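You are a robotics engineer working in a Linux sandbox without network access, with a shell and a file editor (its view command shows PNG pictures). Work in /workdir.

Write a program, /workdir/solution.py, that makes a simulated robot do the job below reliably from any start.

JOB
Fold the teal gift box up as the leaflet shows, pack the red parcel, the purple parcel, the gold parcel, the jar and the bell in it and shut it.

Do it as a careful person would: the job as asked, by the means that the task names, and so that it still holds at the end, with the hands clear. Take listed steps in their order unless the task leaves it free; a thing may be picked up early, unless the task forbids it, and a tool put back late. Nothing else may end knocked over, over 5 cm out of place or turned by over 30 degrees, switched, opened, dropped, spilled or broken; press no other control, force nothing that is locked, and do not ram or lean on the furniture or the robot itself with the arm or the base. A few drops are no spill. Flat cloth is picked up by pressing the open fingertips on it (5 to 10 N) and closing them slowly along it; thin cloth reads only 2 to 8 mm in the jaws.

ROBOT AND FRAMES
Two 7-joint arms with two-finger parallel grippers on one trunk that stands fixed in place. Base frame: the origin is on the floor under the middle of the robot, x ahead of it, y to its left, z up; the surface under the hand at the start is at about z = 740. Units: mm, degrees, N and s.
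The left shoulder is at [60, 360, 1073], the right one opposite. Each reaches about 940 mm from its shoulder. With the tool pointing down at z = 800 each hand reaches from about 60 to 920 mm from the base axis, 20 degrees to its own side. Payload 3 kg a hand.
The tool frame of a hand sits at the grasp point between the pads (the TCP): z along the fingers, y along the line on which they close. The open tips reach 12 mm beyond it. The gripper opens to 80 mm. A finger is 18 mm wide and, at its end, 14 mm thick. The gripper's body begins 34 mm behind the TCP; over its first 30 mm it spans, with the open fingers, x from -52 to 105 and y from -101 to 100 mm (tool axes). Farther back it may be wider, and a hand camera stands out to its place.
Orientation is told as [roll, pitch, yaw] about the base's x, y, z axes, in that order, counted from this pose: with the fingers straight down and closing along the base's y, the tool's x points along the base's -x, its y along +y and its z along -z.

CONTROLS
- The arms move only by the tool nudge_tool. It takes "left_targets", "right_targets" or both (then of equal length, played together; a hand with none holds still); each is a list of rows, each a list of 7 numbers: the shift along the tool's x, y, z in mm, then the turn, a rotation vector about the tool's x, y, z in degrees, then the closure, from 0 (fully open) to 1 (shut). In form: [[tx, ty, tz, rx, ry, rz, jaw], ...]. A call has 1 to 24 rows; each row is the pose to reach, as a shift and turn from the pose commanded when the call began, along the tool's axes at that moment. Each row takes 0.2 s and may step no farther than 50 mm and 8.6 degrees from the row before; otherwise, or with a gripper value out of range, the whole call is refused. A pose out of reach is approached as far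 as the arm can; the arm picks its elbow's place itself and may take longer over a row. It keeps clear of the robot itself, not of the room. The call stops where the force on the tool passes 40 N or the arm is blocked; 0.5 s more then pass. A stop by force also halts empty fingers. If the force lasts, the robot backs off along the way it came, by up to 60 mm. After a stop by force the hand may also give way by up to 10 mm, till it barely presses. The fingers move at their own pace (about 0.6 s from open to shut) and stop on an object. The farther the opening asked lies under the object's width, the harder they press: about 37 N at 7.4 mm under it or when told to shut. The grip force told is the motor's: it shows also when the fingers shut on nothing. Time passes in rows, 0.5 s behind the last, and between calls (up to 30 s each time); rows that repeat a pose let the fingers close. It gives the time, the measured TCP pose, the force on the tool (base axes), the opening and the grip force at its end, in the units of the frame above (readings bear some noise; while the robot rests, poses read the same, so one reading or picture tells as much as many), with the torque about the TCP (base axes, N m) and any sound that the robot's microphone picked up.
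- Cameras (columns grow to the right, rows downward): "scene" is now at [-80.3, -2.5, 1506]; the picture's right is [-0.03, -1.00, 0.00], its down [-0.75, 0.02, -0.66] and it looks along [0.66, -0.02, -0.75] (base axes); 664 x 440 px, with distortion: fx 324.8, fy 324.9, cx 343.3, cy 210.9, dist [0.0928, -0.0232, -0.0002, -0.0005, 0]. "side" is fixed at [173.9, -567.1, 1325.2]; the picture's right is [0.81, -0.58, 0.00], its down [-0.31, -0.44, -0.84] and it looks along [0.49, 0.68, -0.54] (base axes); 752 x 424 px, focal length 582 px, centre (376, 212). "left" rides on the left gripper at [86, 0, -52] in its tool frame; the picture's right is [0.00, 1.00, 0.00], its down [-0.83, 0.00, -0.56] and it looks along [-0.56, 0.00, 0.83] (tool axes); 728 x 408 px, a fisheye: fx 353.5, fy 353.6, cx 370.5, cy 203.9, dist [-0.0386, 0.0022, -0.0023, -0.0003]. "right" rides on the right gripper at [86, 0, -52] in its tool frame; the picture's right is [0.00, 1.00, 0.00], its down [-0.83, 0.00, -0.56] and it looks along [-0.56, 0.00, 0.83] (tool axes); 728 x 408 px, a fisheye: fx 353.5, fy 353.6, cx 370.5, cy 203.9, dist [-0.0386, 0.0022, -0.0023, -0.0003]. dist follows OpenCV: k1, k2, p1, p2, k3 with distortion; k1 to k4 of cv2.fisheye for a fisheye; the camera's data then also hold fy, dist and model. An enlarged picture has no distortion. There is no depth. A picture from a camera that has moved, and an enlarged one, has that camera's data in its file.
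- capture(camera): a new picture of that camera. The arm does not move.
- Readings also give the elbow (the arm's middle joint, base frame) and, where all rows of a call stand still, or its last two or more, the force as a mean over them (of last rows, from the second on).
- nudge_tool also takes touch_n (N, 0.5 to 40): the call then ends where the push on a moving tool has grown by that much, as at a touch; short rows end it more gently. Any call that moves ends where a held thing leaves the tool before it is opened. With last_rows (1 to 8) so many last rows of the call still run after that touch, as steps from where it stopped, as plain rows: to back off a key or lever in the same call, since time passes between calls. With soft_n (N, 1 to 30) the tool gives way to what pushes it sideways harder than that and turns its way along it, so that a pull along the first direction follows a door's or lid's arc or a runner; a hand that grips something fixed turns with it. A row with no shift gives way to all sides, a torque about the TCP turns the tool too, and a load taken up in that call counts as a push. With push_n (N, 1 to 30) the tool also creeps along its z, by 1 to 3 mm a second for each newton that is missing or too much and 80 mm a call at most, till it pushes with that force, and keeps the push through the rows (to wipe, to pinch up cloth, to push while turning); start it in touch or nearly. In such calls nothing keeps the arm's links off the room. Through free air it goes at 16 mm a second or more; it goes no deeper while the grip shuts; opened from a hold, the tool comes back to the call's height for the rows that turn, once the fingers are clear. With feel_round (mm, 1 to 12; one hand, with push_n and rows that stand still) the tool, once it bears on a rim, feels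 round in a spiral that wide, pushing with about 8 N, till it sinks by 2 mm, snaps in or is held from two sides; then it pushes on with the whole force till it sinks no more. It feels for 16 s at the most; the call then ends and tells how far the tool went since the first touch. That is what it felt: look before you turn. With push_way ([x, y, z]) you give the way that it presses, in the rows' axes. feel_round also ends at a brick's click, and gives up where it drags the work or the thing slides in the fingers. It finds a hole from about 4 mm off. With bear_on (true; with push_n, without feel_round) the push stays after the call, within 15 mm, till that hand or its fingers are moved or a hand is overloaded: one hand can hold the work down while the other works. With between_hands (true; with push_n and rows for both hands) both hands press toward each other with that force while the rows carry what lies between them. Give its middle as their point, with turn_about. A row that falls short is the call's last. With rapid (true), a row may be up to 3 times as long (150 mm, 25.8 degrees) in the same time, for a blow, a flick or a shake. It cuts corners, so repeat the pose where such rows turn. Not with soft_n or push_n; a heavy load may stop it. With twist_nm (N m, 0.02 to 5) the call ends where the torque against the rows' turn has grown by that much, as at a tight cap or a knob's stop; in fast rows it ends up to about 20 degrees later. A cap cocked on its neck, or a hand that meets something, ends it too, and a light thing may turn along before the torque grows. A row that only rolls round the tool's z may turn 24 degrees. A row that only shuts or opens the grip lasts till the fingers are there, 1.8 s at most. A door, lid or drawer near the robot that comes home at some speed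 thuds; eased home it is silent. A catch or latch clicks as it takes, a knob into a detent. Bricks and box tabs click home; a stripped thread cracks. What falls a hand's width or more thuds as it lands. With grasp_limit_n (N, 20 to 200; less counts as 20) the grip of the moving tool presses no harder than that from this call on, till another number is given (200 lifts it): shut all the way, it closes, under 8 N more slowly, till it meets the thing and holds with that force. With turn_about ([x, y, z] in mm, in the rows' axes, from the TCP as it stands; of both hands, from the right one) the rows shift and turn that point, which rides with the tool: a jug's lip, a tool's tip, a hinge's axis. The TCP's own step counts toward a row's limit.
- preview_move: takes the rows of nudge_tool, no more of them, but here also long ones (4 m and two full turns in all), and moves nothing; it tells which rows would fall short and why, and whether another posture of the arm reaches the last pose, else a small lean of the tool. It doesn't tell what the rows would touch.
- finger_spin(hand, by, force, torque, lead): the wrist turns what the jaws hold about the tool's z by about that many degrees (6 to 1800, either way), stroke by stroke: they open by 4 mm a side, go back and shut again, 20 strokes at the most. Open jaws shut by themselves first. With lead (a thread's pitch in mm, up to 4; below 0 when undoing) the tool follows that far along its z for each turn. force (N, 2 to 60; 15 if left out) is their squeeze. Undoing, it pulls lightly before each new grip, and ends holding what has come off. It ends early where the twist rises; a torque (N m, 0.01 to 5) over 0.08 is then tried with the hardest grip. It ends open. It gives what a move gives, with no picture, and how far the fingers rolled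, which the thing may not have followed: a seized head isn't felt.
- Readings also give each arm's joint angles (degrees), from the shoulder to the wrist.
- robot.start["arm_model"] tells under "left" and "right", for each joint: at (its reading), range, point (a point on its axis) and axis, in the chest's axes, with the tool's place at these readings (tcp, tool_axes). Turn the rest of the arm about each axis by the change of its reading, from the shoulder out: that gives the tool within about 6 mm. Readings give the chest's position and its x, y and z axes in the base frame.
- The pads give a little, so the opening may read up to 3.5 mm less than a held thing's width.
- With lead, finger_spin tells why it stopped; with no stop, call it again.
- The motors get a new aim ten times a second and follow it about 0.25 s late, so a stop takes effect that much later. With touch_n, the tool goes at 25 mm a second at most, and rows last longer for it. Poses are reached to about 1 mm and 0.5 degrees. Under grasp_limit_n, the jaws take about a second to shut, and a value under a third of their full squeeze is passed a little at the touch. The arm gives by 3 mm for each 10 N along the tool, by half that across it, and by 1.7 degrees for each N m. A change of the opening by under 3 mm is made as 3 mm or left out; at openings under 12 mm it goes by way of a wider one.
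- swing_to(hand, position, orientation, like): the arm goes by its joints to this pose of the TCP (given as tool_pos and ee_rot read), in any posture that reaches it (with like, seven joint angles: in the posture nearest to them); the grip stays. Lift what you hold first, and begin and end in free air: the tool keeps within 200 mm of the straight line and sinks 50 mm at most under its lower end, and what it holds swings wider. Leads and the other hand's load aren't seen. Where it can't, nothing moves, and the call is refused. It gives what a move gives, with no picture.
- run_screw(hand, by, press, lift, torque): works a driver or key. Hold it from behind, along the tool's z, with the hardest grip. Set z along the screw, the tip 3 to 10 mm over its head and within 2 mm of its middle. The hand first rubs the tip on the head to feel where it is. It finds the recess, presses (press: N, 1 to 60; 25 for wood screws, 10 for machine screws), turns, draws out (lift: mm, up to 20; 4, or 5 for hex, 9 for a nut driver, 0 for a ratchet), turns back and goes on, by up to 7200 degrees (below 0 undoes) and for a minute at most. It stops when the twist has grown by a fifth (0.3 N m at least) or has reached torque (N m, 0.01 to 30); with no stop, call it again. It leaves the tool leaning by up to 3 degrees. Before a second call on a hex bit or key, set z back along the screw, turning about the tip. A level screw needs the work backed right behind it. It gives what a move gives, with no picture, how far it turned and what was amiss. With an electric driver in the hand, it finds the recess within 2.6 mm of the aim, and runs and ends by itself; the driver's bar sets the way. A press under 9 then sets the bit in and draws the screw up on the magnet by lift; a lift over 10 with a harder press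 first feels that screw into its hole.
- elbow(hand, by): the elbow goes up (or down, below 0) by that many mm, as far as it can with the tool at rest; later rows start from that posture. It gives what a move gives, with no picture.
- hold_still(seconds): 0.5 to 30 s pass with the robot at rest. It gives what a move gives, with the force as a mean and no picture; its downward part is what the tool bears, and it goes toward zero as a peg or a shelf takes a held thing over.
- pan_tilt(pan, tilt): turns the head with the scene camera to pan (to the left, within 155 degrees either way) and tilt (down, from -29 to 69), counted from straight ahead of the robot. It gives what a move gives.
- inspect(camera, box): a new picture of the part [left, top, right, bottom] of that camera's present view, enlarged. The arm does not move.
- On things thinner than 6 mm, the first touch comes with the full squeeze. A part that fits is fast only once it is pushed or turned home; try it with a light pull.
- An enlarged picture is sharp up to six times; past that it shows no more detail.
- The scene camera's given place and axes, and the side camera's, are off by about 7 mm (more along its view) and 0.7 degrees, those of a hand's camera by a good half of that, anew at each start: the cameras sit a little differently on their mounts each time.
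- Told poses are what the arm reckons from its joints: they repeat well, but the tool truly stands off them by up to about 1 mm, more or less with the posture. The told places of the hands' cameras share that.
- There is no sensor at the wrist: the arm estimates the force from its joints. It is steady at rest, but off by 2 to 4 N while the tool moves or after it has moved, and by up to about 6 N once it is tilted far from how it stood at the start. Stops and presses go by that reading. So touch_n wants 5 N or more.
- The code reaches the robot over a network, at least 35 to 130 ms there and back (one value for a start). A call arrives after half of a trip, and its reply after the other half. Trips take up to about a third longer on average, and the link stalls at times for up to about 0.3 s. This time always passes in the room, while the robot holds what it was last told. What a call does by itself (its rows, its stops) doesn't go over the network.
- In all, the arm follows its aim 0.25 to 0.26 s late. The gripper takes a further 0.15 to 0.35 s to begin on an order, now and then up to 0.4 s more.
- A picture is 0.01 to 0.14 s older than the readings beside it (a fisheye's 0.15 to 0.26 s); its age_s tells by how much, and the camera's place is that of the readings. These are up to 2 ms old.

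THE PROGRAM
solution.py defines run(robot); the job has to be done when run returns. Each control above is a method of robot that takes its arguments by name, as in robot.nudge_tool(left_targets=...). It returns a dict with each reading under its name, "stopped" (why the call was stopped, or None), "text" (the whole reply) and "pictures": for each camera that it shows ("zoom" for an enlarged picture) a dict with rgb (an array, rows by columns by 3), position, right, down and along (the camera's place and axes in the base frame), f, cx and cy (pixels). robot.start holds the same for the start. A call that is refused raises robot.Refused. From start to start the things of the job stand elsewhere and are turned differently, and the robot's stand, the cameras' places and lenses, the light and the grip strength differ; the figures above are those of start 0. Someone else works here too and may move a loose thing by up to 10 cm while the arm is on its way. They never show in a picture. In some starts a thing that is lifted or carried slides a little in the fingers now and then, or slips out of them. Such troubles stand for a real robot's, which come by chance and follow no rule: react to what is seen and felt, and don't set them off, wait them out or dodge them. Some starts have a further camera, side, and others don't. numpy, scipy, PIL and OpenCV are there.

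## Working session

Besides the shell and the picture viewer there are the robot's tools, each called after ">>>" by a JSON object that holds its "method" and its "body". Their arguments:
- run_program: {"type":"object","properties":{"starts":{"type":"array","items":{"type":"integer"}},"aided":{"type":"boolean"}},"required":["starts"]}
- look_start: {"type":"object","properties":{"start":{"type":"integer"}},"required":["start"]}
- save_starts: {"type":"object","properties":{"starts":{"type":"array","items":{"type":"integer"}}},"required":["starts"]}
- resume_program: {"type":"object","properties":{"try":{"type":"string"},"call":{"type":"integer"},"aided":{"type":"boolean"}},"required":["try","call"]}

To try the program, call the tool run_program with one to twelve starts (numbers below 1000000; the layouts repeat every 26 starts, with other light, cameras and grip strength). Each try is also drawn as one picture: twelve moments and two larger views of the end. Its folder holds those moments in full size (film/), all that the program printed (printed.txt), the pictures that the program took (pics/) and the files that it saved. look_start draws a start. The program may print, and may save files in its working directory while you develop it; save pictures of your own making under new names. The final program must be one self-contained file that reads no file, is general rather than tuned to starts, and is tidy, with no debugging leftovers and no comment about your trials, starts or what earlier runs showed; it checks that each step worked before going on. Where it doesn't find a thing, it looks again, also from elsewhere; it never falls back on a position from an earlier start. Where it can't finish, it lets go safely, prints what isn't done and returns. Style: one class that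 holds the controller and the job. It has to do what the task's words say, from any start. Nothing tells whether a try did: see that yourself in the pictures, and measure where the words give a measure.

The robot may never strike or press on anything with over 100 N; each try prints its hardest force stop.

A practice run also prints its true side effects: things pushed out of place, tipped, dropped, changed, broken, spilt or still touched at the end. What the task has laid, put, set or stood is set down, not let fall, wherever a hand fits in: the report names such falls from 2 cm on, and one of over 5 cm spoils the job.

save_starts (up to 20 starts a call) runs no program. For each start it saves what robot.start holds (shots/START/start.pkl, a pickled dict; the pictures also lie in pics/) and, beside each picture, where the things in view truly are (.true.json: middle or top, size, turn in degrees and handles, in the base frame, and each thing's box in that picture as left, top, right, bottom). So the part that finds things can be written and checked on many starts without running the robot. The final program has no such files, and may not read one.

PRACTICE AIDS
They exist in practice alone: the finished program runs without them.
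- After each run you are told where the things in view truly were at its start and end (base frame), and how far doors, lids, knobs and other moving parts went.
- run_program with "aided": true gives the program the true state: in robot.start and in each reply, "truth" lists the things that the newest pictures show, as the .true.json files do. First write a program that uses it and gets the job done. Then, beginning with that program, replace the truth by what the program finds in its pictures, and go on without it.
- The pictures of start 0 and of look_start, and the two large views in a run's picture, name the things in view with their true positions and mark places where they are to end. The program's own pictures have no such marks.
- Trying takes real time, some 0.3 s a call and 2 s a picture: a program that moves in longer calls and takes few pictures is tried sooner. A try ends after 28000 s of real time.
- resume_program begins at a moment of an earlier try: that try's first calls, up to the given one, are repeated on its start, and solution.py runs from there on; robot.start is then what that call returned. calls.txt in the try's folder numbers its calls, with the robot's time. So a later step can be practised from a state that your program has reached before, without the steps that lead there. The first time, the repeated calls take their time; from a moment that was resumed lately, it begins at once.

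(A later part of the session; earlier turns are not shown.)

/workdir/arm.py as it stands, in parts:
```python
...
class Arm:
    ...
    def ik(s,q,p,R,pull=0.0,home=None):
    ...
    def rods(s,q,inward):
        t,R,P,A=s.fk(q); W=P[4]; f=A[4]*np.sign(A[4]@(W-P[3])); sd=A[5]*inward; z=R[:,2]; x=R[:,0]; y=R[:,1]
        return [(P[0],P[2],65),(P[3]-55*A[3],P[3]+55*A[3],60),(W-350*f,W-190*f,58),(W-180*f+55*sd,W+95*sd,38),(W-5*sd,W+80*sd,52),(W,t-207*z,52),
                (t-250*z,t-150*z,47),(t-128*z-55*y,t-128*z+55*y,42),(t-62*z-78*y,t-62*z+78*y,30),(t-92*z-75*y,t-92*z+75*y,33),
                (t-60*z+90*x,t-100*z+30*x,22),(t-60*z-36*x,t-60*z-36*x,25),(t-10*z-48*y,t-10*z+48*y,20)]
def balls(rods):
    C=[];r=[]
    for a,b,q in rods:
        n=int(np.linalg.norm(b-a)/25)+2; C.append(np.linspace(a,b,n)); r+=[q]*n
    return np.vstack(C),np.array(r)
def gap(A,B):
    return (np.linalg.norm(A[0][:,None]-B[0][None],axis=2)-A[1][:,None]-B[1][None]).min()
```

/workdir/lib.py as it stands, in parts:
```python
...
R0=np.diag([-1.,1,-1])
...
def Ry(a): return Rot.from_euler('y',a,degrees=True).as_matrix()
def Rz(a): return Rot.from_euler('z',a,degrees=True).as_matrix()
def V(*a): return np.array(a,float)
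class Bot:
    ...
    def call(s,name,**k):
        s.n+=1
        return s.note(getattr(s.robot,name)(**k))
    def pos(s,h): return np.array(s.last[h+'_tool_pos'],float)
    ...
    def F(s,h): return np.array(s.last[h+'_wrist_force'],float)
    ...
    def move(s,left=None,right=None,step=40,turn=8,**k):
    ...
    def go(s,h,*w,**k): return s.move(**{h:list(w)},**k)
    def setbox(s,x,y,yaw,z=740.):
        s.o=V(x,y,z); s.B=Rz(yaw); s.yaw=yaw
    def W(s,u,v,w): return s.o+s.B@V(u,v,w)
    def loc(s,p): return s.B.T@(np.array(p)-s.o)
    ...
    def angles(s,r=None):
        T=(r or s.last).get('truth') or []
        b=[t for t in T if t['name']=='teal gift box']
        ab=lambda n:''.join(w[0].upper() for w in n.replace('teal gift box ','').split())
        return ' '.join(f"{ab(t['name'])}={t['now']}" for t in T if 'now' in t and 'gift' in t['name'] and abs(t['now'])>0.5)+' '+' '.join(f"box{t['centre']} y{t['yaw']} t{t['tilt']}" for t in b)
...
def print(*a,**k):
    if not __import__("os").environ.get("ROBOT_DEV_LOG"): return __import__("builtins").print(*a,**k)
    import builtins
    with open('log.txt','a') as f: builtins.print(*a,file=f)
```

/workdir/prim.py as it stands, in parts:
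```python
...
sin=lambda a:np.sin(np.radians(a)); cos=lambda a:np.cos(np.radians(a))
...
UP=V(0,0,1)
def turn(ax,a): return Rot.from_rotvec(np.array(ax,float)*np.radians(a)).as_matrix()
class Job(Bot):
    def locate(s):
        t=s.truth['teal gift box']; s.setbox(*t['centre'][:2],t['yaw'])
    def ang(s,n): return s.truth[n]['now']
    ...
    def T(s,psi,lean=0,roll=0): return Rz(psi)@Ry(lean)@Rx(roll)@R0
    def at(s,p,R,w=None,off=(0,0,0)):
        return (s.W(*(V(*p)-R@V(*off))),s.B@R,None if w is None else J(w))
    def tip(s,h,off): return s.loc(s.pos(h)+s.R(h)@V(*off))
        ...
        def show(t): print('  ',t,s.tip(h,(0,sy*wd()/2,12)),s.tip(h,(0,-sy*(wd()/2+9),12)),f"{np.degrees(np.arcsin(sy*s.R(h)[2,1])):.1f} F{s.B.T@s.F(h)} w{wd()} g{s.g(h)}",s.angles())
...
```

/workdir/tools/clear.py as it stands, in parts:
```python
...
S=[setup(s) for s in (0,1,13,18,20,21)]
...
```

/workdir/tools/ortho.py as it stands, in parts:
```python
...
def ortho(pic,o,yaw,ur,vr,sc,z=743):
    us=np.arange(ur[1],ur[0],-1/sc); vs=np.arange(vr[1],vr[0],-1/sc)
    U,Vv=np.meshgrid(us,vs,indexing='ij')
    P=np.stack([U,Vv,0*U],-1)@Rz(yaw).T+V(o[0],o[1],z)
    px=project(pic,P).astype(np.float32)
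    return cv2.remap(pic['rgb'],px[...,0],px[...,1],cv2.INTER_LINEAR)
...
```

```bash
cd /workdir; sed -n 42,47p runs/023_start0/calls.txt | cut -c1-150; cat > solution.py <<'E'
import sys,os
sys.path.insert(0,'/workdir')
os.environ["ROBOT_DEV_LOG"]="1"
from prim import *
def run(robot):
    b=Job(robot); b.setbox(565,125.5,3.6)
    L=44.5
    def push(a):
        if a<90: r,z=L*cos(a)+1.5*sin(a),max(3,1.5+L*sin(a)-1.5*cos(a)-9)
        else: r,z=(L-9)*cos(a)+1.5*sin(a),1.5+(L-9)*sin(a)-1.5*cos(a)
        R=b.T(-90,-12); return b.at((121.5+r,50,z),R,60,(0,30*np.sign(R[0,1]),12))
    a0=10
    for top,ts in ((95,(0,2,5,10,30,30,60)),(135,(0,3,10,30,30))):
      for t in ts:
        b.go('left',*[push(a) for a in np.linspace(a0,top,10)]); b.show(f'top {top}',['left'])
        tt=t
        while tt>0: b.call('hold_still',seconds=min(tt,30)); tt-=30
        a0=top*0.4-5
        b.go('left',*[push(a) for a in np.linspace(top,a0,8)]); b.show(f'rel after {t}',['left'])
    b.call('hold_still',seconds=30); b.show('later')
E
```

```text
42 70.9 s nudge_tool
43 72.4 s nudge_tool
44 74.2 s nudge_tool
45 77.2 s nudge_tool
46 80.2 s nudge_tool
47 83.2 s nudge_tool
```

>>> {"method": "resume_program", "body": {"try": "023_start0", "call": 44, "aided": true}}

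```text
start 0: the program ran to its end; ended at 379 s after 36 calls; force stops 1, the hardest at 40 N; side effects: wish box is still touched; wish box front is still touched; picture: runs/024_start0/film.png
truly, at the start (base frame, mm): teal gift box middle [568.0, 123.0, 741.0], turned 4.0 degrees; red parcel middle [501.0, -100.0, 757.0], turned 152.0 degrees; teal gift box inside top [568.0, 125.0, 743.0], turned 4.0 degrees; purple parcel middle [614.0, -102.0, 757.0], turned -93.0 degrees; gold parcel middle [708.0, -207.0, 757.0], turned -125.0 degrees; jar middle [551.0, -200.0, 756.0], turned 7.0 degrees; bell middle [725.0, -69.0, 757.0], turned 180.0 degrees; teal gift box right back ear middle [705.0, 229.0, 741.0], turned to 0.0 degrees (shut 90.0, open 0.0); red saddle middle [598.0, -345.0, 760.0], turned -5.0 degrees; teal gift box back wall middle [561.0, 220.0, 741.0], turned to -0.0 degrees (shut 90.0, open 0.0); teal gift box right lid wing middle [688.0, 323.0, 741.0], turned to 0.0 degrees (shut 90.0, open 0.0); teal gift box lid middle [555.0, 311.0, 741.0], turned to 0.0 degrees (shut 90.0, open 0.0); teal gift box right side middle [712.0, 133.0, 741.0], turned to 0.0 degrees (shut 90.0, open 0.0); wooden elephant middle [714.0, -452.0, 791.0], turned -86.0 degrees; red wheel with axle middle [598.0, -470.0, 768.0], turned -69.0 degrees; yellow seat middle [503.0, -345.0, 751.0], turned 3.0 degrees
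truly, at the end (base frame, mm): teal gift box middle [564.0, 127.0, 741.0], turned 6.0 degrees; red parcel middle [501.0, -100.0, 757.0], turned 152.0 degrees; teal gift box inside top [563.0, 129.0, 743.0], turned 6.0 degrees; purple parcel middle [614.0, -102.0, 757.0], turned -93.0 degrees; gold parcel middle [708.0, -207.0, 757.0], turned -125.0 degrees; jar middle [551.0, -200.0, 756.0], turned 7.0 degrees; bell middle [725.0, -69.0, 757.0], turned 180.0 degrees; teal gift box right side middle [689.0, 139.0, 764.0], turned to 80.0 degrees (shut 90.0, open 0.0); teal gift box front wall middle [573.0, 31.0, 742.0], turned to 0.2 degrees (shut 90.0, open 0.0); teal gift box right back ear middle [679.0, 235.0, 764.0], turned to -0.6 degrees (shut 90.0, open 0.0); teal gift box wall top middle [576.0, 5.0, 742.0], turned to -0.0 degrees (shut 90.0, open 0.0); teal gift box inner wall middle [578.0, -20.0, 742.0], turned to -0.0 degrees (shut 90.0, open 0.0); teal gift box left front ear middle [430.0, 14.0, 742.0], turned to 0.0 degrees (shut 90.0, open 0.0); teal gift box left side middle [420.0, 113.0, 742.0], turned to 0.7 degrees (shut 90.0, open 0.0); teal gift box back wall middle [554.0, 223.0, 742.0], turned to -0.0 degrees (shut 90.0, open 0.0); teal gift box right front ear middle [699.0, 41.0, 764.0], turned to -0.6 degrees (shut 90.0, open 0.0)
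truly, parts that move: teal gift box right back ear turns from 90 (shut) to 0 (open) degrees: 0 at the start, -0.6 to 0.1 on the way, -0.6 at the end; teal gift box back wall turns from 90 (shut) to 0 (open) degrees: -0 at the start, -0 to 0.2 on the way, -0 at the end; teal gift box right lid wing turns from 90 (shut) to 0 (open) degrees: 0 at the start, 0 to 0.1 on the way, 0.1 at the end; teal gift box lid turns from 90 (shut) to 0 (open) degrees: 0 at the start, -0.1 to 0 on the way, -0 at the end; teal gift box right side turns from 90 (shut) to 0 (open) degrees: 0 at the start, 0 to 134.5 on the way, 80 at the end; teal gift box left side turns from 90 (shut) to 0 (open) degrees: 0 at the start, 0 to 1.1 on the way, 0.7 at the end; teal gift box left back ear turns from 90 (shut) to 0 (open) degrees: 0 at the start, 0 to 0.1 on the way, 0.1 at the end; teal gift box left front ear turns from 90 (shut) to 0 (open) degrees: -0 at the start, -0 to 0.1 on the way, 0 at the end
```

```bash
cd /workdir; ./p | cut -c1-130
```

```text
/workdir/runs/024_start0
#1 top 95: l [90.7 53.1 47.2] F[ 3.8 -0.6  3.6] w60.5 || FW=0.6 RS=90.8 LS=1.0 box[564.0, 126.0, 741.0] y4.0 t0
#2 rel after 0: l [129.2  52.8  24.5] F[1.5 1.1 1.7] w59.9 || FW=0.6 RS=44.5 LS=1.0 box[564.0, 126.0, 741.0] y4.0 t0
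#3 top 95: l [90.1 52.6 46.8] F[ 4.1 -1.6  2.8] w60.5 || FW=0.6 RS=92.0 LS=1.0 box[564.0, 126.0, 741.0] y4.0 t0
#5 rel after 2: l [129.2  52.7  24.6] F[1.2 1.1 0.9] w59.9 || FW=0.6 RS=50.8 LS=1.0 box[564.0, 126.0, 741.0] y4.0 t0
#6 top 95: l [90.3 52.5 46.5] F[ 4.7 -0.7  1.2] w60.5 || FW=0.6 RS=91.7 LS=1.0 box[565.0, 126.0, 741.0] y4.0 t0
#8 rel after 5: l [128.7  52.6  24.3] F[ 2.3 -0.1  0.9] w59.9 || FW=0.6 RS=52.8 LS=1.0 box[565.0, 126.0, 741.0] y4.0 t0
#9 top 95: l [90.1 52.7 46.8] F[5.2 1.6 0.7] w60.5 || FW=0.6 RS=92.1 LS=1.0 box[565.0, 126.0, 741.0] y4.0 t0
#11 rel after 10: l [128.9  52.7  24.2] F[ 3.8  0.9 -0.3] w59.9 || FW=0.6 RS=53.3 LS=1.0 box[565.0, 126.0, 741.0] y4.0 t0
#12 top 95: l [90.  52.8 46.2] F[5.1 1.1 0.9] w60.2 || FW=0.6 RS=92.1 LS=1.0 box[565.0, 126.0, 741.0] y4.0 t0
#14 rel after 30: l [128.7  52.8  24.3] F[2.6 0.4 0.8] w59.9 || RS=53.4 LS=0.9 box[565.0, 126.0, 741.0] y5.0 t0
#15 top 95: l [89.9 52.1 46.6] F[5.  1.  3.3] w60.5 || RS=92.4 LS=0.9 box[565.0, 126.0, 741.0] y5.0 t0
#17 rel after 30: l [128.8  52.3  25. ] F[-0.3  0.2 -0.4] w59.9 || RS=53.7 LS=0.9 box[565.0, 126.0, 741.0] y5.0 t0
#18 top 95: l [90.3 52.1 46.7] F[ 3.6 -0.2  2.8] w60.5 || RS=91.5 LS=0.9 box[565.0, 126.0, 741.0] y5.0 t0
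#21 rel after 60: l [129.   52.6  24.6] F[ 0.8 -0.2  1.6] w59.9 || RS=53.7 LS=0.8 box[564.0, 127.0, 741.0] y5.0 t0
#22 top 135: l [68.2 52.3 38.9] F[ 4.7 -1.5  2.8] w60.5 || RS=133.5 LS=0.8 box[564.0, 127.0, 741.0] y5.0 t0
#23 rel after 0: l [121.6  52.8  34.2] F[ 1.4  0.2 -0.2] w59.9 || RS=67.5 LS=0.8 box[564.0, 127.0, 742.0] y5.0 t0
#24 top 135: l [68.  52.7 38.5] F[ 5.2 -1.   0.1] w60.5 || RS=133.9 LS=0.8 box[564.0, 127.0, 741.0] y5.0 t0
#26 rel after 3: l [121.1  52.9  34.2] F[ 0.5 -0.8  2.7] w59.9 || RS=77.1 LS=0.8 box[564.0, 127.0, 742.0] y5.0 t0
#27 top 135: l [67.8 52.7 38.2] F[ 4.3 -0.9  2.3] w60.5 || RS=134.2 LS=0.8 box[564.0, 127.0, 741.0] y5.0 t0
#29 rel after 10: l [120.7  52.4  34. ] F[ 2.1 -1.2  1.6] w59.9 || RS=79.7 LS=0.8 box[564.0, 127.0, 741.0] y5.0 t0
#30 top 135: l [67.8 52.4 38. ] F[ 3.  -1.8  3.7] w60.5 || RS=134.5 LS=0.8 box[564.0, 127.0, 741.0] y5.0 t0
#32 rel after 30: l [121.   52.5  34. ] F[-0.5  0.1  0.4] w59.9 || RS=80.0 RBE=-0.6 LS=0.8 RFE=-0.6 box[564.0, 127.0, 741.0] y5.0 
#33 top 135: l [67.7 52.6 38.2] F[ 2.5 -0.3  4.5] w60.2 || RBE=-0.6 RS=133.9 LS=0.8 RFE=-0.6 box[564.0, 127.0, 741.0] y6.0 t0
#35 rel after 30: l [120.6  52.5  33.4] F[ 1.8 -0.1 -0.1] w59.9 || RS=80.0 RBE=-0.6 LS=0.8 RFE=-0.6 box[563.0, 127.0, 741.0] y6.0 
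#36 later: l [120.9  52.7  34.1] F[ 0.7  1.  -0.3] w59.9 | r [-28.2 -60.3  16.8] F[ 0.2 -0.4 14.9] w9.5 || RS=80.0 RBE=-0.6 LS=0.7
```

```bash
cd /workdir
cat > fold.py <<'E'
from prim import *
class Job2(Job):
    def wd(s,h): return s.last[h+'_gripper_width']
    def press(s,h,pose,z0,force):
        """pose(z) -> waypoint with the touching tip at height z; returns the told height of the contact"""
        s.go(h,pose(z0+12),pose(z0+4),pose(z0-2.5),step=30)
        c=s.loc(pose(0)[0])[2]; zt=s.loc(s.pos(h))[2]-c
        return zt
    def hold(s,h,u,v,psi,lean,w=60,depth=7):
        R=s.T(psi,lean); off=(8*np.sign(-lean),0,12)
        pose=lambda z:s.at((u,v,z),R,w,off)
        s.go(h,pose(110),pose(25),pose(8),pose(3),pose(3-depth/2),pose(3-depth)); s.show('hold',[h])
    def rise(s,h,dz=110):
        p,R=s.cmd[h]; s.go(h,(p+V(0,0,12),),(p+V(0,0,dz),))
    def lift(s,h,H,e,psi,L,w,top,pre=7):
        H=V(*H); e=V(*e); ax=np.cross(UP,e); R1=s.T(psi); sy=np.sign(R1[:,1]@e)
        t0=-np.degrees(2.2/w)
        def pad(r,z,a,tilt): return s.at(H+UP*1.5+turn(ax,-a)@(e*r+UP*(z-1.5)),turn(ax,-tilt)@R1,w,(0,sy*w/2,12))
        def show(t): print('  ',t,s.tip(h,(0,sy*w/2,12)),f"{np.degrees(np.arcsin(sy*s.R(h)[2,1])):.1f} F{s.B.T@s.F(h)}",s.angles())
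        s.go(h,pad(L+4,110,0,t0),pad(L+4,20,0,t0),pad(L+4,6,0,t0),pad(L+4,2,0,t0),pad(L+4,-0.5,0,t0)); show('touch')
        z=s.tip(h,(0,sy*w/2,12))[2]
        s.go(h,pad(L+4,z-0.3,0,t0),pad(L-pre,z-0.3,0,t0),step=4); show('pre')
        for a0,a1 in ((0,top/2),(top/2,top)):
            s.go(h,*[pad(L-pre,z,a,t0+a) for a in np.linspace(a0,a1,5)[1:]]); show(f'a{a1}')
        s.go(h,pad(L-pre,z,top*.7,t0+top*.7),pad(L-pre/2,z,top*.4,t0+top*.4),pad(L+6,z,top*.4,t0+top*.2),pad(L+6,z+5,top*.4,0)); show('off')
    def fold(s,h,H,e,psi,L,a0,top,dwell,lean=0,w=60):
        H=V(*H); e=V(*e); ax=np.cross(UP,e); sy=np.sign(s.T(psi)[:,1]@e)
        def push(a,out=0):
            if a<90: r,z=L*cos(a)+1.5*sin(a),max(3,1.5+L*sin(a)-1.5*cos(a)-9)
            else: r,z=(L-9)*cos(a)+1.5*sin(a),1.5+(L-9)*sin(a)-1.5*cos(a)
            return s.at(H+e*(r+out)+UP*z,turn(ax,2)@s.T(psi,lean*min(1,a/60)),w,(0,sy*w/2,12))
        p=push(a0,5)
        s.go(h,(None,None,p[2]),p,*[push(a,-1.5) for a in np.linspace(a0,top,13)]); s.show('top',[h])
        s.call('hold_still',seconds=dwell)
        s.go(h,push(110),push(90),push(70,3),(push(70,3)[0]+UP*60,)); s.show('rel',[h])
E
cat > solution.py <<'E'
import sys,os
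sys.path.insert(0,'/workdir')
os.environ["ROBOT_DEV_LOG"]="1"
from fold import *
def run(robot):
    b=Job2(robot); b.locate()
    b.move(left=[b.at((150,45,150),b.T(-90),30)],right=[b.at((-50,-50,150),b.T(90,-8),60)],turn=20,step=100,rapid=True)
    b.hold('right',-50,-50,90,-8); b.locate()
    b.lift('left',(121.5,45,0),(1,0,0),-90,44.5,30,32)
    if b.ang('right side')>8: b.fold('left',(121.5,45,0),(1,0,0),-90,44.5,b.ang('right side'),140,5,lean=-10)
    b.rise('right'); b.locate()
    b.move(left=[b.at((50,50,150),b.T(-90,-8),60)],right=[b.at((-150,-45,150),b.T(90),30)])
    b.hold('left',50,50,-90,-8); b.locate()
    b.lift('right',(-121.5,-45,0),(-1,0,0),90,44.5,30,32)
    if b.ang('left side')>8: b.fold('right',(-121.5,-45,0),(-1,0,0),90,44.5,b.ang('left side'),140,5,lean=-10)
E
```

```text
(no output)
```

>>> {"method": "run_program", "body": {"starts": [0], "aided": true}}

```text
start 0: the program ran to its end; ended at 26 s after 15 calls; force stops 1, the hardest at 40 N; side effects: wish box is still touched; picture: runs/025_start0/film.png
truly, at the start (base frame, mm): teal gift box middle [568.0, 123.0, 741.0], turned 4.0 degrees; red parcel middle [501.0, -100.0, 757.0], turned 152.0 degrees; teal gift box inside top [568.0, 125.0, 743.0], turned 4.0 degrees; purple parcel middle [614.0, -102.0, 757.0], turned -93.0 degrees; gold parcel middle [708.0, -207.0, 757.0], turned -125.0 degrees; jar middle [551.0, -200.0, 756.0], turned 7.0 degrees; bell middle [725.0, -69.0, 757.0], turned 180.0 degrees; teal gift box right back ear middle [705.0, 229.0, 741.0], turned to 0.0 degrees (shut 90.0, open 0.0); red saddle middle [598.0, -345.0, 760.0], turned -5.0 degrees; teal gift box back wall middle [561.0, 220.0, 741.0], turned to -0.0 degrees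 (shut 90.0, open 0.0); teal gift box right lid wing middle [688.0, 323.0, 741.0], turned to 0.0 degrees (shut 90.0, open 0.0); teal gift box lid middle [555.0, 311.0, 741.0], turned to 0.0 degrees (shut 90.0, open 0.0); teal gift box right side middle [712.0, 133.0, 741.0], turned to 0.0 degrees (shut 90.0, open 0.0); wooden elephant middle [714.0, -452.0, 791.0], turned -86.0 degrees; red wheel with axle middle [598.0, -470.0, 768.0], turned -69.0 degrees; yellow seat middle [503.0, -345.0, 751.0], turned 3.0 degrees
truly, at the end (base frame, mm): teal gift box middle [574.0, 126.0, 741.0], turned 6.0 degrees; red parcel middle [501.0, -100.0, 757.0], turned 152.0 degrees; teal gift box inside top [574.0, 128.0, 743.0], turned 6.0 degrees; purple parcel middle [614.0, -102.0, 757.0], turned -93.0 degrees; gold parcel middle [708.0, -207.0, 757.0], turned -125.0 degrees; jar middle [551.0, -200.0, 756.0], turned 7.0 degrees; bell middle [725.0, -69.0, 757.0], turned 180.0 degrees; teal gift box left side middle [430.0, 112.0, 741.0], turned to -0.0 degrees (shut 90.0, open 0.0); teal gift box left front ear middle [440.0, 14.0, 742.0], turned to 1.2 degrees (shut 90.0, open 0.0); teal gift box back wall middle [565.0, 223.0, 741.0], turned to 0.0 degrees (shut 90.0, open 0.0); teal gift box right side middle [717.0, 140.0, 742.0], turned to 1.1 degrees (shut 90.0, open 0.0); teal gift box right back ear middle [708.0, 236.0, 742.0], turned to 0.0 degrees (shut 90.0, open 0.0); teal gift box left back ear middle [421.0, 208.0, 742.0], turned to 0.7 degrees (shut 90.0, open 0.0); teal gift box front wall middle [583.0, 30.0, 742.0], turned to 0.4 degrees (shut 90.0, open 0.0); teal gift box lid middle [556.0, 314.0, 741.0], turned to -0.0 degrees (shut 90.0, open 0.0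); teal gift box wall top middle [586.0, 4.0, 742.0], turned to -0.0 degrees (shut 90.0, open 0.0)
truly, parts that move: teal gift box right back ear turns from 90 (shut) to 0 (open) degrees: 0 at the start, 0 to 0 on the way, 0 at the end; teal gift box back wall turns from 90 (shut) to 0 (open) degrees: -0 at the start, -0 to 0.1 on the way, 0 at the end; teal gift box right lid wing turns from 90 (shut) to 0 (open) degrees: 0 at the start, 0 to 0 on the way, 0 at the end; teal gift box lid turns from 90 (shut) to 0 (open) degrees: 0 at the start, 0 to 0 on the way, -0 at the end; teal gift box right side turns from 90 (shut) to 0 (open) degrees: 0 at the start, 0 to 15.4 on the way, 1.1 at the end; teal gift box front wall turns from 90 (shut) to 0 (open) degrees: -0 at the start, -0 to 0.4 on the way, 0.4 at the end; teal gift box wall top turns from 90 (shut) to 0 (open) degrees: -0 at the start, -0 to -0 on the way, -0 at the end; teal gift box left front ear turns from 90 (shut) to 0 (open) degrees: -0 at the start, -0 to 1.2 on the way, 1.2 at the end
```

```bash
cd /workdir; ./p | cut -c1-170
```

```text
/workdir/runs/025_start0
#2 hold: r [-48.7 -44.5  16.6] F[-4.4 -4.1 13.4] w59.9 ||  box[568.0, 123.0, 741.0] y4.0 t0
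   touch [170.2  43.4   1.9] -3.9 F[-2.1  2.5  5.6]  box[568.0, 124.0, 741.0] y4.0 t0
   pre [163.5  47.    4.6] -3.6 F[10.7  1.7  0.2] RS=3.2 box[567.0, 124.0, 741.0] y5.0 t0
   a16.0 [161.1  47.2  13.7] 12.1 F[13.5  3.9  0.4] RS=15.4 box[566.0, 125.0, 741.0] y5.0 t0
   a32 [153.2  43.8  23.8] 28.0 F[0.2 0.5 2.3] RS=1.0 box[566.0, 125.0, 741.0] y5.0 t0
   off [169.8  44.9  18.2] 0.1 F[ 0.1  0.6 -1.5] RS=1.0 box[566.0, 125.0, 741.0] y5.0 t0
#10 hold: l [51.4 44.2 16.8] F[-3.9  1.1 17.1] w59.9 || RS=1.0 box[567.0, 124.0, 741.0] y5.0 t0
  stopped: stopped in row 5 (right hand): the force on the tool passed its limit at 40 N (the readings are from after the stop)
   touch [-169.6  -44.6    1.3] -4.2 F[-1.2 -1.1  0.6] LFE=1.2 RS=1.1 LBE=0.7 box[568.0, 124.0, 741.0] y5.0 t0
   pre [-159.7  -44.9    1.7] -3.9 F[-4.1 -0.6  1.7] LFE=1.2 RS=1.1 LBE=0.7 box[573.0, 126.0, 741.0] y5.0 t0
   a16.0 [-157.8  -45.    10.5] 9.9 F[-1.8 -0.7  1.8] LFE=1.2 RS=1.1 LBE=0.7 box[574.0, 127.0, 741.0] y6.0 t0
   a32 [-157.9  -45.    10.5] 9.9 F[-1.6 -0.7  1.6] LFE=1.2 RS=1.1 LBE=0.7 box[574.0, 127.0, 741.0] y6.0 t0
   off [-172.3  -45.3    1.3] -17.6 F[ 4.3 -1.7  1.1] LFE=1.2 RS=1.1 LBE=0.7 box[574.0, 126.0, 741.0] y6.0 t0
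```

```bash
cd /workdir; cat arm.py tools/clear.py; cat runs/025_start0/calls.txt | tail -8
```

```text
from lib import *
class Arm:
    def __init__(s,m,chest):
        s.at=np.radians(m['at']); s.rng=np.radians(m['range']); s.pt=np.array(m['point'])+chest; s.ax=np.array(m['axis']); s.ax/=np.linalg.norm(s.ax,axis=1)[:,None]
        s.tcp=np.array(m['tcp'])+chest; s.R=Rot.from_matrix(np.array(m['tool_axes']).T).as_matrix()
        s.K=[np.array([[0,-a[2],a[1]],[a[2],0,-a[0]],[-a[1],a[0],0]]) for a in s.ax]
    def fk(s,q):
        R=np.eye(3); t=np.zeros(3); P=[]; A=[]
        for i in range(7):
            P.append(R@s.pt[i]+t); A.append(R@s.ax[i]); d=q[i]-s.at[i]; K=s.K[i]
            Ri=np.eye(3)+np.sin(d)*K+(1-np.cos(d))*K@K
            t=t+R@(s.pt[i]-Ri@s.pt[i]); R=R@Ri
        return R@s.tcp+t,R@s.R,np.array(P),np.array(A)
    def ik(s,q,p,R,pull=0.0,home=None):
        q=q.copy()
        for it in range(200):
            t,Rt,P,A=s.fk(q)
            e=np.r_[(p-t)/1000,Rot.from_matrix(R@Rt.T).as_rotvec()*0.3]
            n=np.linalg.norm(e)
            if n<3e-4: break
            J=np.vstack([np.cross(A,t-P).T/1000,A.T*0.3]); e*=min(1,0.04/n)
            Ji=J.T@np.linalg.inv(J@J.T+1e-4*np.eye(6))
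            dq=Ji@e
            if pull: dq+=(np.eye(7)-Ji@J)@(home-q)*pull*min(1,n/0.04)
            q=np.clip(q+dq,s.rng[:,0],s.rng[:,1])
        return q,n*1000
    def rods(s,q,inward):
        t,R,P,A=s.fk(q); W=P[4]; f=A[4]*np.sign(A[4]@(W-P[3])); sd=A[5]*inward; z=R[:,2]; x=R[:,0]; y=R[:,1]
        return [(P[0],P[2],65),(P[3]-55*A[3],P[3]+55*A[3],60),(W-350*f,W-190*f,58),(W-180*f+55*sd,W+95*sd,38),(W-5*sd,W+80*sd,52),(W,t-207*z,52),
                (t-250*z,t-150*z,47),(t-128*z-55*y,t-128*z+55*y,42),(t-62*z-78*y,t-62*z+78*y,30),(t-92*z-75*y,t-92*z+75*y,33),
                (t-60*z+90*x,t-100*z+30*x,22),(t-60*z-36*x,t-60*z-36*x,25),(t-10*z-48*y,t-10*z+48*y,20)]
def balls(rods):
    C=[];r=[]
    for a,b,q in rods:
        n=int(np.linalg.norm(b-a)/25)+2; C.append(np.linspace(a,b,n)); r+=[q]*n
    return np.vstack(C),np.array(r)
def gap(A,B):
    return (np.linalg.norm(A[0][:,None]-B[0][None],axis=2)-A[1][:,None]-B[1][None]).min()
import sys; sys.path.insert(0,'/workdir')
from arm import *
def setup(s):
    st=pickle.load(open(f'shots/{s}/start.pkl','rb'))
    t=[t for t in json.load(open(f'shots/{s}/pics/000_scene.true.json'))['things'] if t['name']=='teal gift box'][0]
    b=Bot.__new__(Bot); b.setbox(*t['centre'][:2],t['yaw'])
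    return b,{h:Arm(st['arm_model'][h],np.array(st['chest position'])) for h in ('left','right')}
S=[setup(s) for s in (0,1,13,18,20,21)]
def test(name,L,Rr):
    out=[]
    for b,arms in S:
        BB={}; err=0
        for h,ws in (('left',L),('right',Rr)):
            a=arms[h]; BB[h]=[]; q=a.at
            for p,o in ws:
                q,e=a.ik(a.ik(q,b.W(*p),b.B@Rz(o[0]/2)@R0)[0] if q is a.at else q,b.W(*p),b.B@Rz(o[0])@Ry(o[1])@R0); err=max(err,e); BB[h].append(balls(a.rods(q,1 if h=='right' else -1)))
        out.append(f"{min(gap(x,y) for x in BB['left'] for y in BB['right']):5.0f}{'!' if err>1 else ' '}")
    print(name,*out)
8 15.4 s nudge_tool
9 17.1 s nudge_tool
10 19.3 s nudge_tool
11 20.9 s nudge_tool
12 22.2 s nudge_tool
13 23.6 s nudge_tool
14 24.4 s nudge_tool
15 26.2 s nudge_tool
```

View /workdir/runs/025_start0/film.png

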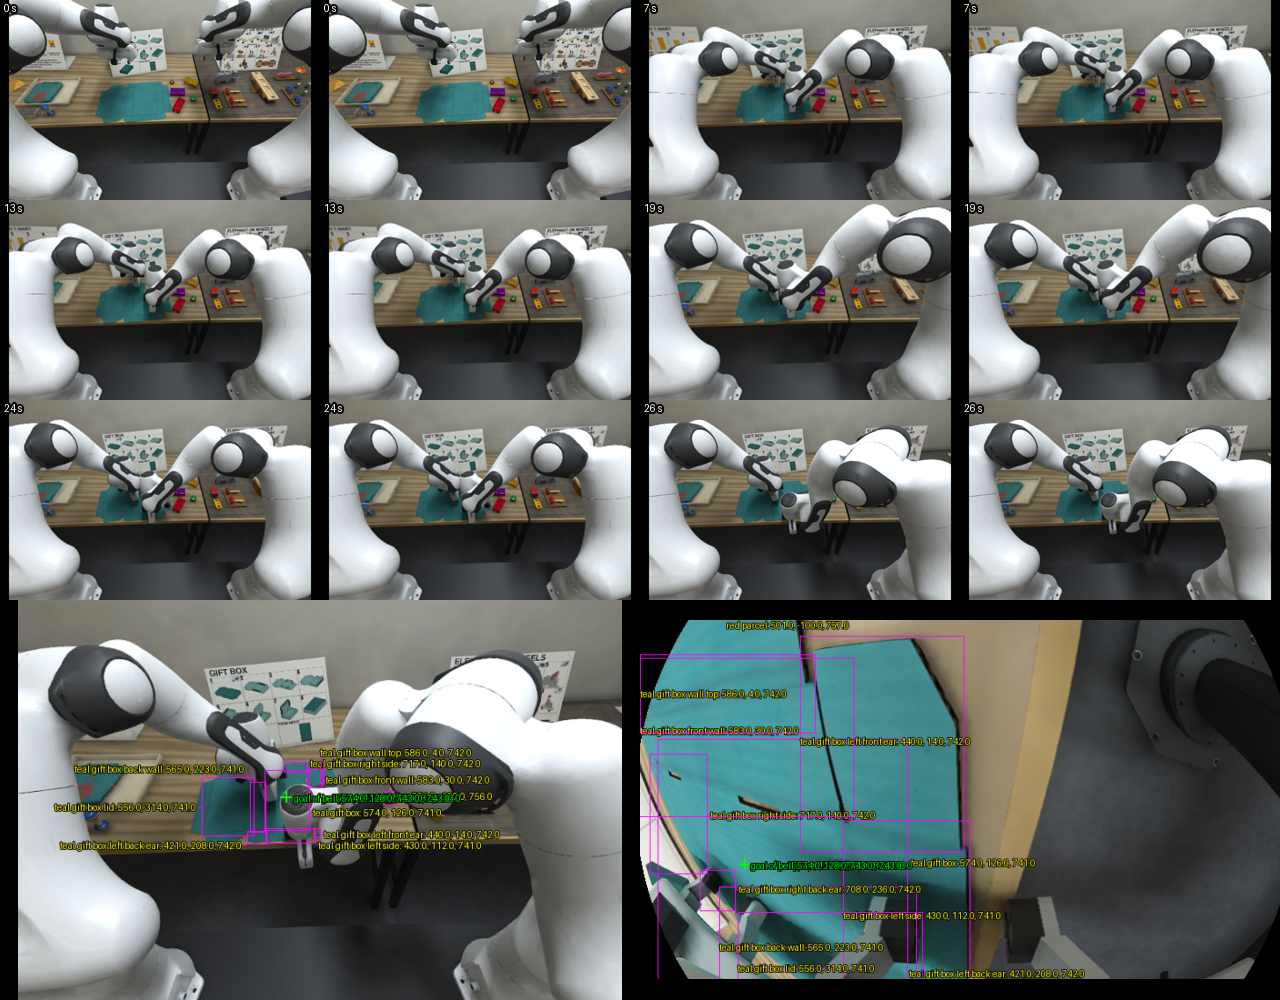

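```bash
cd /workdir; cat > /tmp/t.py <<'E'
exec(open('tools/clear.py').read())
from prim import turn
b,arms=S[0]; b.setbox(567,124,5)
def sol(h,p,R,psi):
    a=arms[h]; q=a.ik(a.at,b.W(*p),b.B@Rz(psi/2)@R0)[0]; q=a.ik(q,b.W(*p),b.B@Rz(psi)@R0)[0]; q,e=a.ik(q,b.W(*p),b.B@R); print(h,np.degrees(q),round(e,1)); return a.rods(q,1 if h=='right' else -1)
L=sol('left',(51.4,44.2,16.8),Rz(-90)@Ry(-8)@R0,-90)
for t in (0,10,20):
    R=Ry(t)@Rz(90)@R0; tip=V(-158,-45,10.5); sy=np.sign(R[:,1]@V(-1,0,0))
    r=sol('right',tip-R@V(0,sy*15,12),R,90)
    g=np.array([[gap(balls([x]),balls([y])) for y in r] for x in L]); print(t,g.min(),np.unravel_index(g.argmin(),g.shape))
print(np.degrees(arms['right'].rng).T)
E
python /tmp/t.py; grep -n -i "short\|reach\|clear" runs/025_start0/printed.txt | head; ls runs/025_start0/pics | head
```

```text
left [ -7.6  40.4  23.1 118.7 -18.7  22.2 -57.6] 0.1
right [ 25.   37.2  21.8 120.7 -29.6  27.2 -25.5] 0.2
0 19.95893767590219 (np.int64(3), np.int64(5))
right [ 18.2  41.5  28.7 115.4 -21.2  37.  -35.1] 0.0
10 1.0314616368524412 (np.int64(3), np.int64(5))
right [ 14.2  46.5  32.6 108.7 -15.3  47.7 -41.5] 0.0
20 -5.062002142272604 (np.int64(4), np.int64(5))
[[-164.  -99. -164.    6. -164.  -33. -209.]
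 [ 164.   99.  164.  174.  164.  179.  119.]]
000_left.json
000_left.png
000_right.json
000_right.png
000_scene.json
000_scene.png
000_side.json
000_side.png
```

```bash
cd /workdir; for r in 015 016 017; do echo == $r; cat runs/${r}_start0/log.txt 2>/dev/null | cut -c1-200 | head -14; grep -E "^#|stopped" runs/${r}_start0/printed.txt | cut -c1-200 | head -16; done; cat runs/017_start0/solution.py
```

```text
== 015
#3 above: l [132.1  49.   17.9] F[ 0.3 -1.7  0.8] w80.1 | r [-131.8  -48.1   18.4] F[ 1.1  0.6 -1.9] w80.1 ||  box[568.0, 123.0, 741.0] y4.0 t0
#4 down: l [132.3  49.1  16.3] F[-3.6 -0.1  6.5] w79.5 | r [-131.9  -48.1   16.1] F[-0.3 -0.2  2.8] w80.1 ||  box[568.0, 123.0, 741.0] y4.0 t0
#5 hover: l [132.3  49.1  16.5] F[-2.  -0.6  3.6] w79.8 | r [-131.9  -48.1   16.1] F[0.  0.1 1.2] w80.1 ||  box[568.0, 123.0, 741.0] y4.0 t0
#6 squeeze: l [126.1  48.8  16.5] F[ 0.6 -0.   1.6] w80.1 | r [-127.2  -48.4   16.1] F[-2.   2.3 -0.5] w80.1 ||  box[567.0, 123.0, 742.0] y4.0 t0
#7 a9: l [126.3  49.7  22.5] F[ 3.8  0.7 -0.2] w80.1 | r [-126.2  -49.3   22.1] F[-2.8 -0.1 -1.5] w80.1 ||  box[568.0, 123.0, 747.0] y4.0 t1
#8 a18: l [125.5  50.1  29.6] F[ 6.2  2.  -0.3] w80.1 | r [-126.3  -48.8   28.2] F[-5.5 -3.1 -1.8] w80.1 || BW=-0.7 box[567.0, 124.0, 754.0] y4.0 t2
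#9 a27: l [125.4  51.9  37.3] F[10.9  3.4 -0.6] w80.1 | r [-125.4  -48.8   33.8] F[-10.4  -4.8  -3.2] w80.1 || RS=0.7 LS=1.6 BW=-0.7 box[568.0, 125.0, 760.0] y5.0 t2
#10 a36: l [124.4  53.1  44.5] F[19.2  7.  -1.3] w80.1 | r [-125.1  -49.9   38.1] F[-16.6  -6.3  -3.3] w80.1 || RS=2.4 LS=4.3 BW=-0.7 box[568.0, 124.0, 764.0] y5.0 t3
#11 a45: l [113.2  49.1  47. ] F[0.7 0.8 0.5] w80.1 | r [-113.5  -48.    46.8] F[-0.6 -1.7 -2.8] w80.1 || RS=11.5 box[575.0, 127.0, 742.0] y5.0 t0
#13 rel: l [133.6  49.2  44.9] F[-0.8  0.7  1.1] w80.1 | r [-133.9  -48.    45.1] F[ 1.2  0.6 -1.6] w80.1 || RS=11.5 box[575.0, 127.0, 742.0] y5.0 t0
#15 top 60: l [106.   48.9  44.4] F[ 0.   0.7 -0.6] w80.1 | r [-105.3  -48.4   44.7] F[ 0.4  2.3 -2.8] w80.1 || RS=8.2 box[570.0, 128.0, 742.0] y5.0 t0
#16 rel: l [126.2  49.   17.6] F[ 0.5 -2.   2.6] w79.8 | r [-125.2  -48.4   17.2] F[ 2.3 -0.9  0.1] w80.1 ||  box[571.0, 128.0, 741.0] y5.0 t0
#18 top 90: l [83.1 49.4 52. ] F[ 0.4 -0.8  0.4] w80.1 | r [-82.7 -48.6  51.5] F[-0.1  0.7 -1.4] w80.1 || RS=7.5 box[570.0, 128.0, 742.0] y5.0 t0
#19 rel: l [123.4  49.   24.6] F[-0.4  1.3  0.5] w80.1 | r [-123.2  -48.3   24.1] F[ 1.2  0.6 -2.5] w80.1 || RS=7.5 box[570.0, 128.0, 742.0] y5.0 t0
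#21 top 105: l [74.  49.  50.9] F[1.  0.1 0.6] w80.1 | r [-73.9 -48.9  50.2] F[-1.1  1.3 -0.6] w80.1 || RS=7.3 box[569.0, 128.0, 741.0] y5.0 t0
#22 rel: l [120.9  48.9  28.6] F[ 0.5 -0.3  1.3] w80.1 | r [-120.7  -48.4   28.9] F[ 1.1  0.1 -2.3] w80.1 || RS=7.3 box[569.0, 128.0, 741.0] y5.0 t0
== 016
== 017
above [169.4  52.    1.4] F[-2.3 -0.4  9.4] [-168.6  -52.     0.7] F[ 0.1 -2.5  7.2]  box[568.0, 123.0, 741.0] y4.0 t0
squeeze [165.8  54.    1.6] F[ 7.2  0.5 -0.4] [-165.2  -51.8    0.8] F[-8.3 -2.3  4. ]  box[568.0, 124.0, 741.0] y4.0 t0
a9 [165.6  53.8   9.1] F[7.9 2.  1.3] [-164.4  -51.5    7.9] F[-7.5 -1.6  2.4] RS=9.1 LS=8.4 box[568.0, 124.0, 741.0] y4.0 t0
a18 [162.4  52.   15.5] F[3.8 2.2 1.6] [-162.   -51.1   15. ] F[-3.  -0.8  0.1]  box[568.0, 124.0, 741.0] y4.0 t0
rel [172.2  52.3  29.8] F[ 0.3 -0.6 -0.6] [-171.9  -52.    30.2] F[ 0.6  0.2 -4. ]  box[568.0, 124.0, 741.0] y4.0 t0
above [169.5  51.9   1.2] F[-2.2  2.1  8.8] [-168.6  -52.1    0.6] F[-0.9 -2.6  5.1]  box[568.0, 124.0, 741.0] y4.0 t0
squeeze [165.2  52.9   1.3] F[4.5 0.7 3.4] [-164.4  -51.4    0.8] F[-3.9 -1.2  1.6]  box[568.0, 125.0, 741.0] y5.0 t0
a9 [163.8  52.4   8.9] F[2.2 1.4 3.1] [-163.5  -51.2    8.5] F[-1.8  0.3  2.3] RS=0.8 box[568.0, 125.0, 741.0] y5.0 t0
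rel [171.9  51.9  30.3] F[0.9 0.1 1.5] [-171.5  -51.5   29.5] F[ 1.2  0.4 -1.1] RS=0.8 box[568.0, 125.0, 742.0] y5.0 t0
above [169.6  52.1   1.2] F[-3.1  1.4  9.8] [-169.2  -51.5    0.8] F[-2.8 -4.  10.1] RS=0.8 box[568.0, 125.0, 741.0] y5.0 t0
squeeze [165.   54.    1.6] F[7.2 1.9 0.9] [-165.3  -51.1    0.7] F[-10.1  -1.3   4.6] RS=1.1 box[568.0, 126.0, 741.0] y6.0 t0
a9 [164.9  53.9   9.5] F[8.2 5.1 2.9] [-164.1  -52.1    8.2] F[-8.9 -3.2  4.6] LS=8.6 RS=10.0 box[568.0, 126.0, 741.0] y6.0 t0
a18 [161.2  52.3  15.9] F[ 1.8 -0.3  2.8] [-160.   -51.6   15.6] F[-4.3  0.7  2.1]  box[568.0, 126.0, 741.0] y6.0 t0
rel [172.1  51.2  29.8] F[ 0.2 -0.6  1.3] [-171.9  -51.9   30.5] F[ 0.1  0.6 -2.4]  box[568.0, 125.0, 742.0] y6.0 t0
import sys,os
sys.path.insert(0,'/workdir')
os.environ["ROBOT_DEV_LOG"]="1"
from prim import *
def run(robot):
    b=Job(robot); b.pics=robot.start['pictures']; b.locate()
    L=44.5; HH={'left':1,'right':-1}; lean=12
    def Rof(sg,roll): return turn((0,sg,0),roll)@b.T(-90*sg,-lean)
    def off(sg,w):
        R=Rof(sg,0); return V(9*np.sign(-R[2,0]),w/2*np.sign(R[0,1]*sg),12)
    def P(sg,r,z,w=80,roll=2.): return b.at((sg*(121.5+r),sg*52,z),Rof(sg,roll),w,off(sg,w))
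    def both(f,**k): return b.move(**{h:f(sg) for h,sg in HH.items()},**k)
    def show(t,w=80):
        print(t,*[f"{b.tip(h,off(sg,w))} F{b.B.T@b.F(h)}" for h,sg in HH.items()],b.angles())
    def arc(sg,a,c):
        z=1.5+L*sin(a)-1.5*cos(a); phi=np.degrees(np.arcsin((z-3+min(2,a/3))/94.5))
        if a>30: phi=14*(1-(a-30)/45)
        return P(sg,L*cos(a)+1.2*sin(a)-c,z,roll=-phi)
    both(lambda sg:[P(sg,L+4,120)])
    for c,zp in ((3.5,-2.5),(2.5,-2.5),(4.5,-4),(3.5,-4)):
        b.locate()
        both(lambda sg:[P(sg,L+3,15)]); both(lambda sg:[P(sg,L+3,zp)],step=4); show('above')
        both(lambda sg:[P(sg,L-c,zp),P(sg,L-c,zp),P(sg,L-c,0)],step=1.5); show('squeeze')
        for a0 in (0,9,18,27,36):
            both(lambda sg:[arc(sg,a,c) for a in (a0+3,a0+6,a0+9)]); show(f'a{a0+9}')
            if b.ang('left side')<3: break
        both(lambda sg:[P(sg,L+6,30)],step=5); show('rel')
        if b.ang('left side')>10: break
    def push(sg,a):
        if a<90: return P(sg,L*cos(a)+1.5*sin(a),max(3,1.5+L*sin(a)-1.5*cos(a)-9),roll=0)
        r=L-9; return P(sg,r*cos(a)+1.5*sin(a),1.5+r*sin(a)-1.5*cos(a),roll=0)
    if min(b.ang('left side'),b.ang('right side'))<15: return
    for top in (70,90,105,120,135,150):
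        a0=min(b.ang('left side'),b.ang('right side'))-15
        both(lambda sg:[push(sg,a0)],step=10)
        both(lambda sg:[push(sg,a) for a in np.linspace(a0,top,12)]); show(f'top {top}')
        if top==120: b.call('hold_still',seconds=10); show('held')
        both(lambda sg:[push(sg,a) for a in np.linspace(top,max(10,top*0.4-10),12)]); show('rel')
    b.call('hold_still',seconds=30); show('later')
    b.zoom('side',b.W(0,0,20),260)
```

```bash
cd /workdir
python - <<'E'
import json,glob,pickle
import numpy as np
seen={}
for f in glob.glob('shots/0/pics/*.true.json'):
    for t in json.load(open(f))['things']: seen[t['name']]=t
for n,t in seen.items():
    if 'gift box ' in n and 'inside' not in n: continue
    print({k:v for k,v in t.items() if k not in('box','boxes')})
names=set()
for s in range(26):
  for f in glob.glob(f'shots/{s}/pics/*.true.json'):
    for t in json.load(open(f))['things']: names.add(t['name'])
print(sorted(n for n in names if 'gift' not in n))
st=pickle.load(open('shots/0/start.pkl','rb')); print(list(st.keys()))
E
cat tools/ortho.py
```

```text
{'name': 'teal gift box', 'centre': [568.0, 123.0, 741.0], 'size': [243.0, 148.0, 3.0], 'yaw': 4.0, 'tilt': 0, 'foot_top_z': [740.0, 743.0]}
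{'name': 'red parcel', 'centre': [501.0, -100.0, 757.0], 'size': [101.0, 50.0, 34.0], 'yaw': 152.0, 'tilt': 0, 'foot_top_z': [740.0, 774.0]}
{'name': 'teal gift box inside', 'top': [568.0, 125.0, 743.0], 'size': [216.0, 111.0], 'yaw': 4.0}
{'name': 'purple parcel', 'centre': [614.0, -102.0, 757.0], 'size': [101.0, 50.0, 34.0], 'yaw': -93.0, 'tilt': 0, 'foot_top_z': [740.0, 774.0]}
{'name': 'gold parcel', 'centre': [708.0, -207.0, 757.0], 'size': [101.0, 50.0, 34.0], 'yaw': -125.0, 'tilt': 0, 'foot_top_z': [740.0, 774.0]}
{'name': 'jar', 'centre': [551.0, -200.0, 756.0], 'size': [41.0, 41.0, 33.0], 'yaw': 7.0, 'tilt': 0, 'foot_top_z': [740.0, 773.0]}
{'name': 'bell', 'centre': [725.0, -69.0, 757.0], 'size': [40.0, 40.0, 34.0], 'yaw': 180.0, 'tilt': 0, 'foot_top_z': [740.0, 774.0]}
{'name': 'red saddle', 'centre': [598.0, -345.0, 760.0], 'size': [54.0, 39.0, 40.0], 'yaw': -5.0, 'tilt': 0, 'foot_top_z': [740.0, 780.0]}
{'name': 'wooden elephant', 'centre': [714.0, -452.0, 791.0], 'size': [147.0, 28.0, 102.0], 'yaw': -86.0, 'tilt': 0, 'foot_top_z': [740.0, 842.0]}
{'name': 'red wheel with axle', 'centre': [598.0, -470.0, 768.0], 'size': [47.0, 47.0, 89.0], 'yaw': -69.0, 'tilt': 90, 'foot_top_z': [744.0, 791.0]}
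{'name': 'yellow seat', 'centre': [503.0, -345.0, 751.0], 'size': [70.0, 34.0, 22.0], 'yaw': 3.0, 'tilt': 0, 'foot_top_z': [740.0, 762.0]}
['bell', 'gold parcel', 'jar', 'purple parcel', 'red parcel', 'red saddle', 'red wheel with axle', 'wish box leaflet', 'wooden elephant', 'yellow seat']
['stopped', 'text', 'time_s', 'left_tool_pos', 'left_ee_rot', 'left_wrist_force', 'left_moment', 'left_gripper_width', 'left_grip_force', 'left_joint angles', 'left_elbow', 'right_tool_pos', 'right_ee_rot', 'right_wrist_force', 'right_moment', 'right_gripper_width', 'right_grip_force', 'right_joint angles', 'right_elbow', 'chest position', 'chest axes', 'head pan, tilt', 'pictures', 'arm_model']
import sys; sys.path.insert(0,'/workdir')
from lib import *
import glob
def ortho(pic,o,yaw,ur,vr,sc,z=743):
    us=np.arange(ur[1],ur[0],-1/sc); vs=np.arange(vr[1],vr[0],-1/sc)
    U,Vv=np.meshgrid(us,vs,indexing='ij')
    P=np.stack([U,Vv,0*U],-1)@Rz(yaw).T+V(o[0],o[1],z)
    px=project(pic,P).astype(np.float32)
    return cv2.remap(pic['rgb'],px[...,0],px[...,1],cv2.INTER_LINEAR)
def grid(im,ur,vr,sc,st=20):
    im=im.copy()
    for u in range(int(np.ceil(ur[0]/st))*st,ur[1],st):
        y=int((ur[1]-u)*sc); cv2.line(im,(0,y),(12,y),(255,255,0),1); cv2.putText(im,str(u),(14,y+4),0,.4,(255,255,0),1)
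    for v in range(int(np.ceil(vr[0]/st))*st,vr[1],st):
        x=int((vr[1]-v)*sc); cv2.line(im,(x,0),(x,12),(255,255,0),1); cv2.putText(im,str(v),(x-10,24),0,.4,(255,255,0),1)
    return im
```

```bash
cd /workdir; cat > /tmp/t.py <<'E'
exec(open('tools/ortho.py').read())
ims=[]
for s in range(26):
    st=pickle.load(open(f'shots/{s}/start.pkl','rb')); pic=st['pictures']['scene']
    T=json.load(open(f'shots/{s}/pics/000_scene.true.json'))['things']
    t=[t for t in T if t['name']=='teal gift box'][0]
    ur,vr=(-260,330),(-460,420)
    im=ortho(pic,t['centre'],t['yaw'],ur,vr,0.42,741).copy()
    cv2.putText(im,f"{s} {t['centre'][:2]} {t['yaw']}",(4,14),0,.45,(255,255,0),1); ims.append(im)
ims+=[ims[0]*0]*4
cv2.imwrite('view/all.png',np.vstack([np.hstack(ims[i:i+5]) for i in range(0,30,5)])[:,:,::-1])
E
python /tmp/t.py
```

```text
(no output)
```

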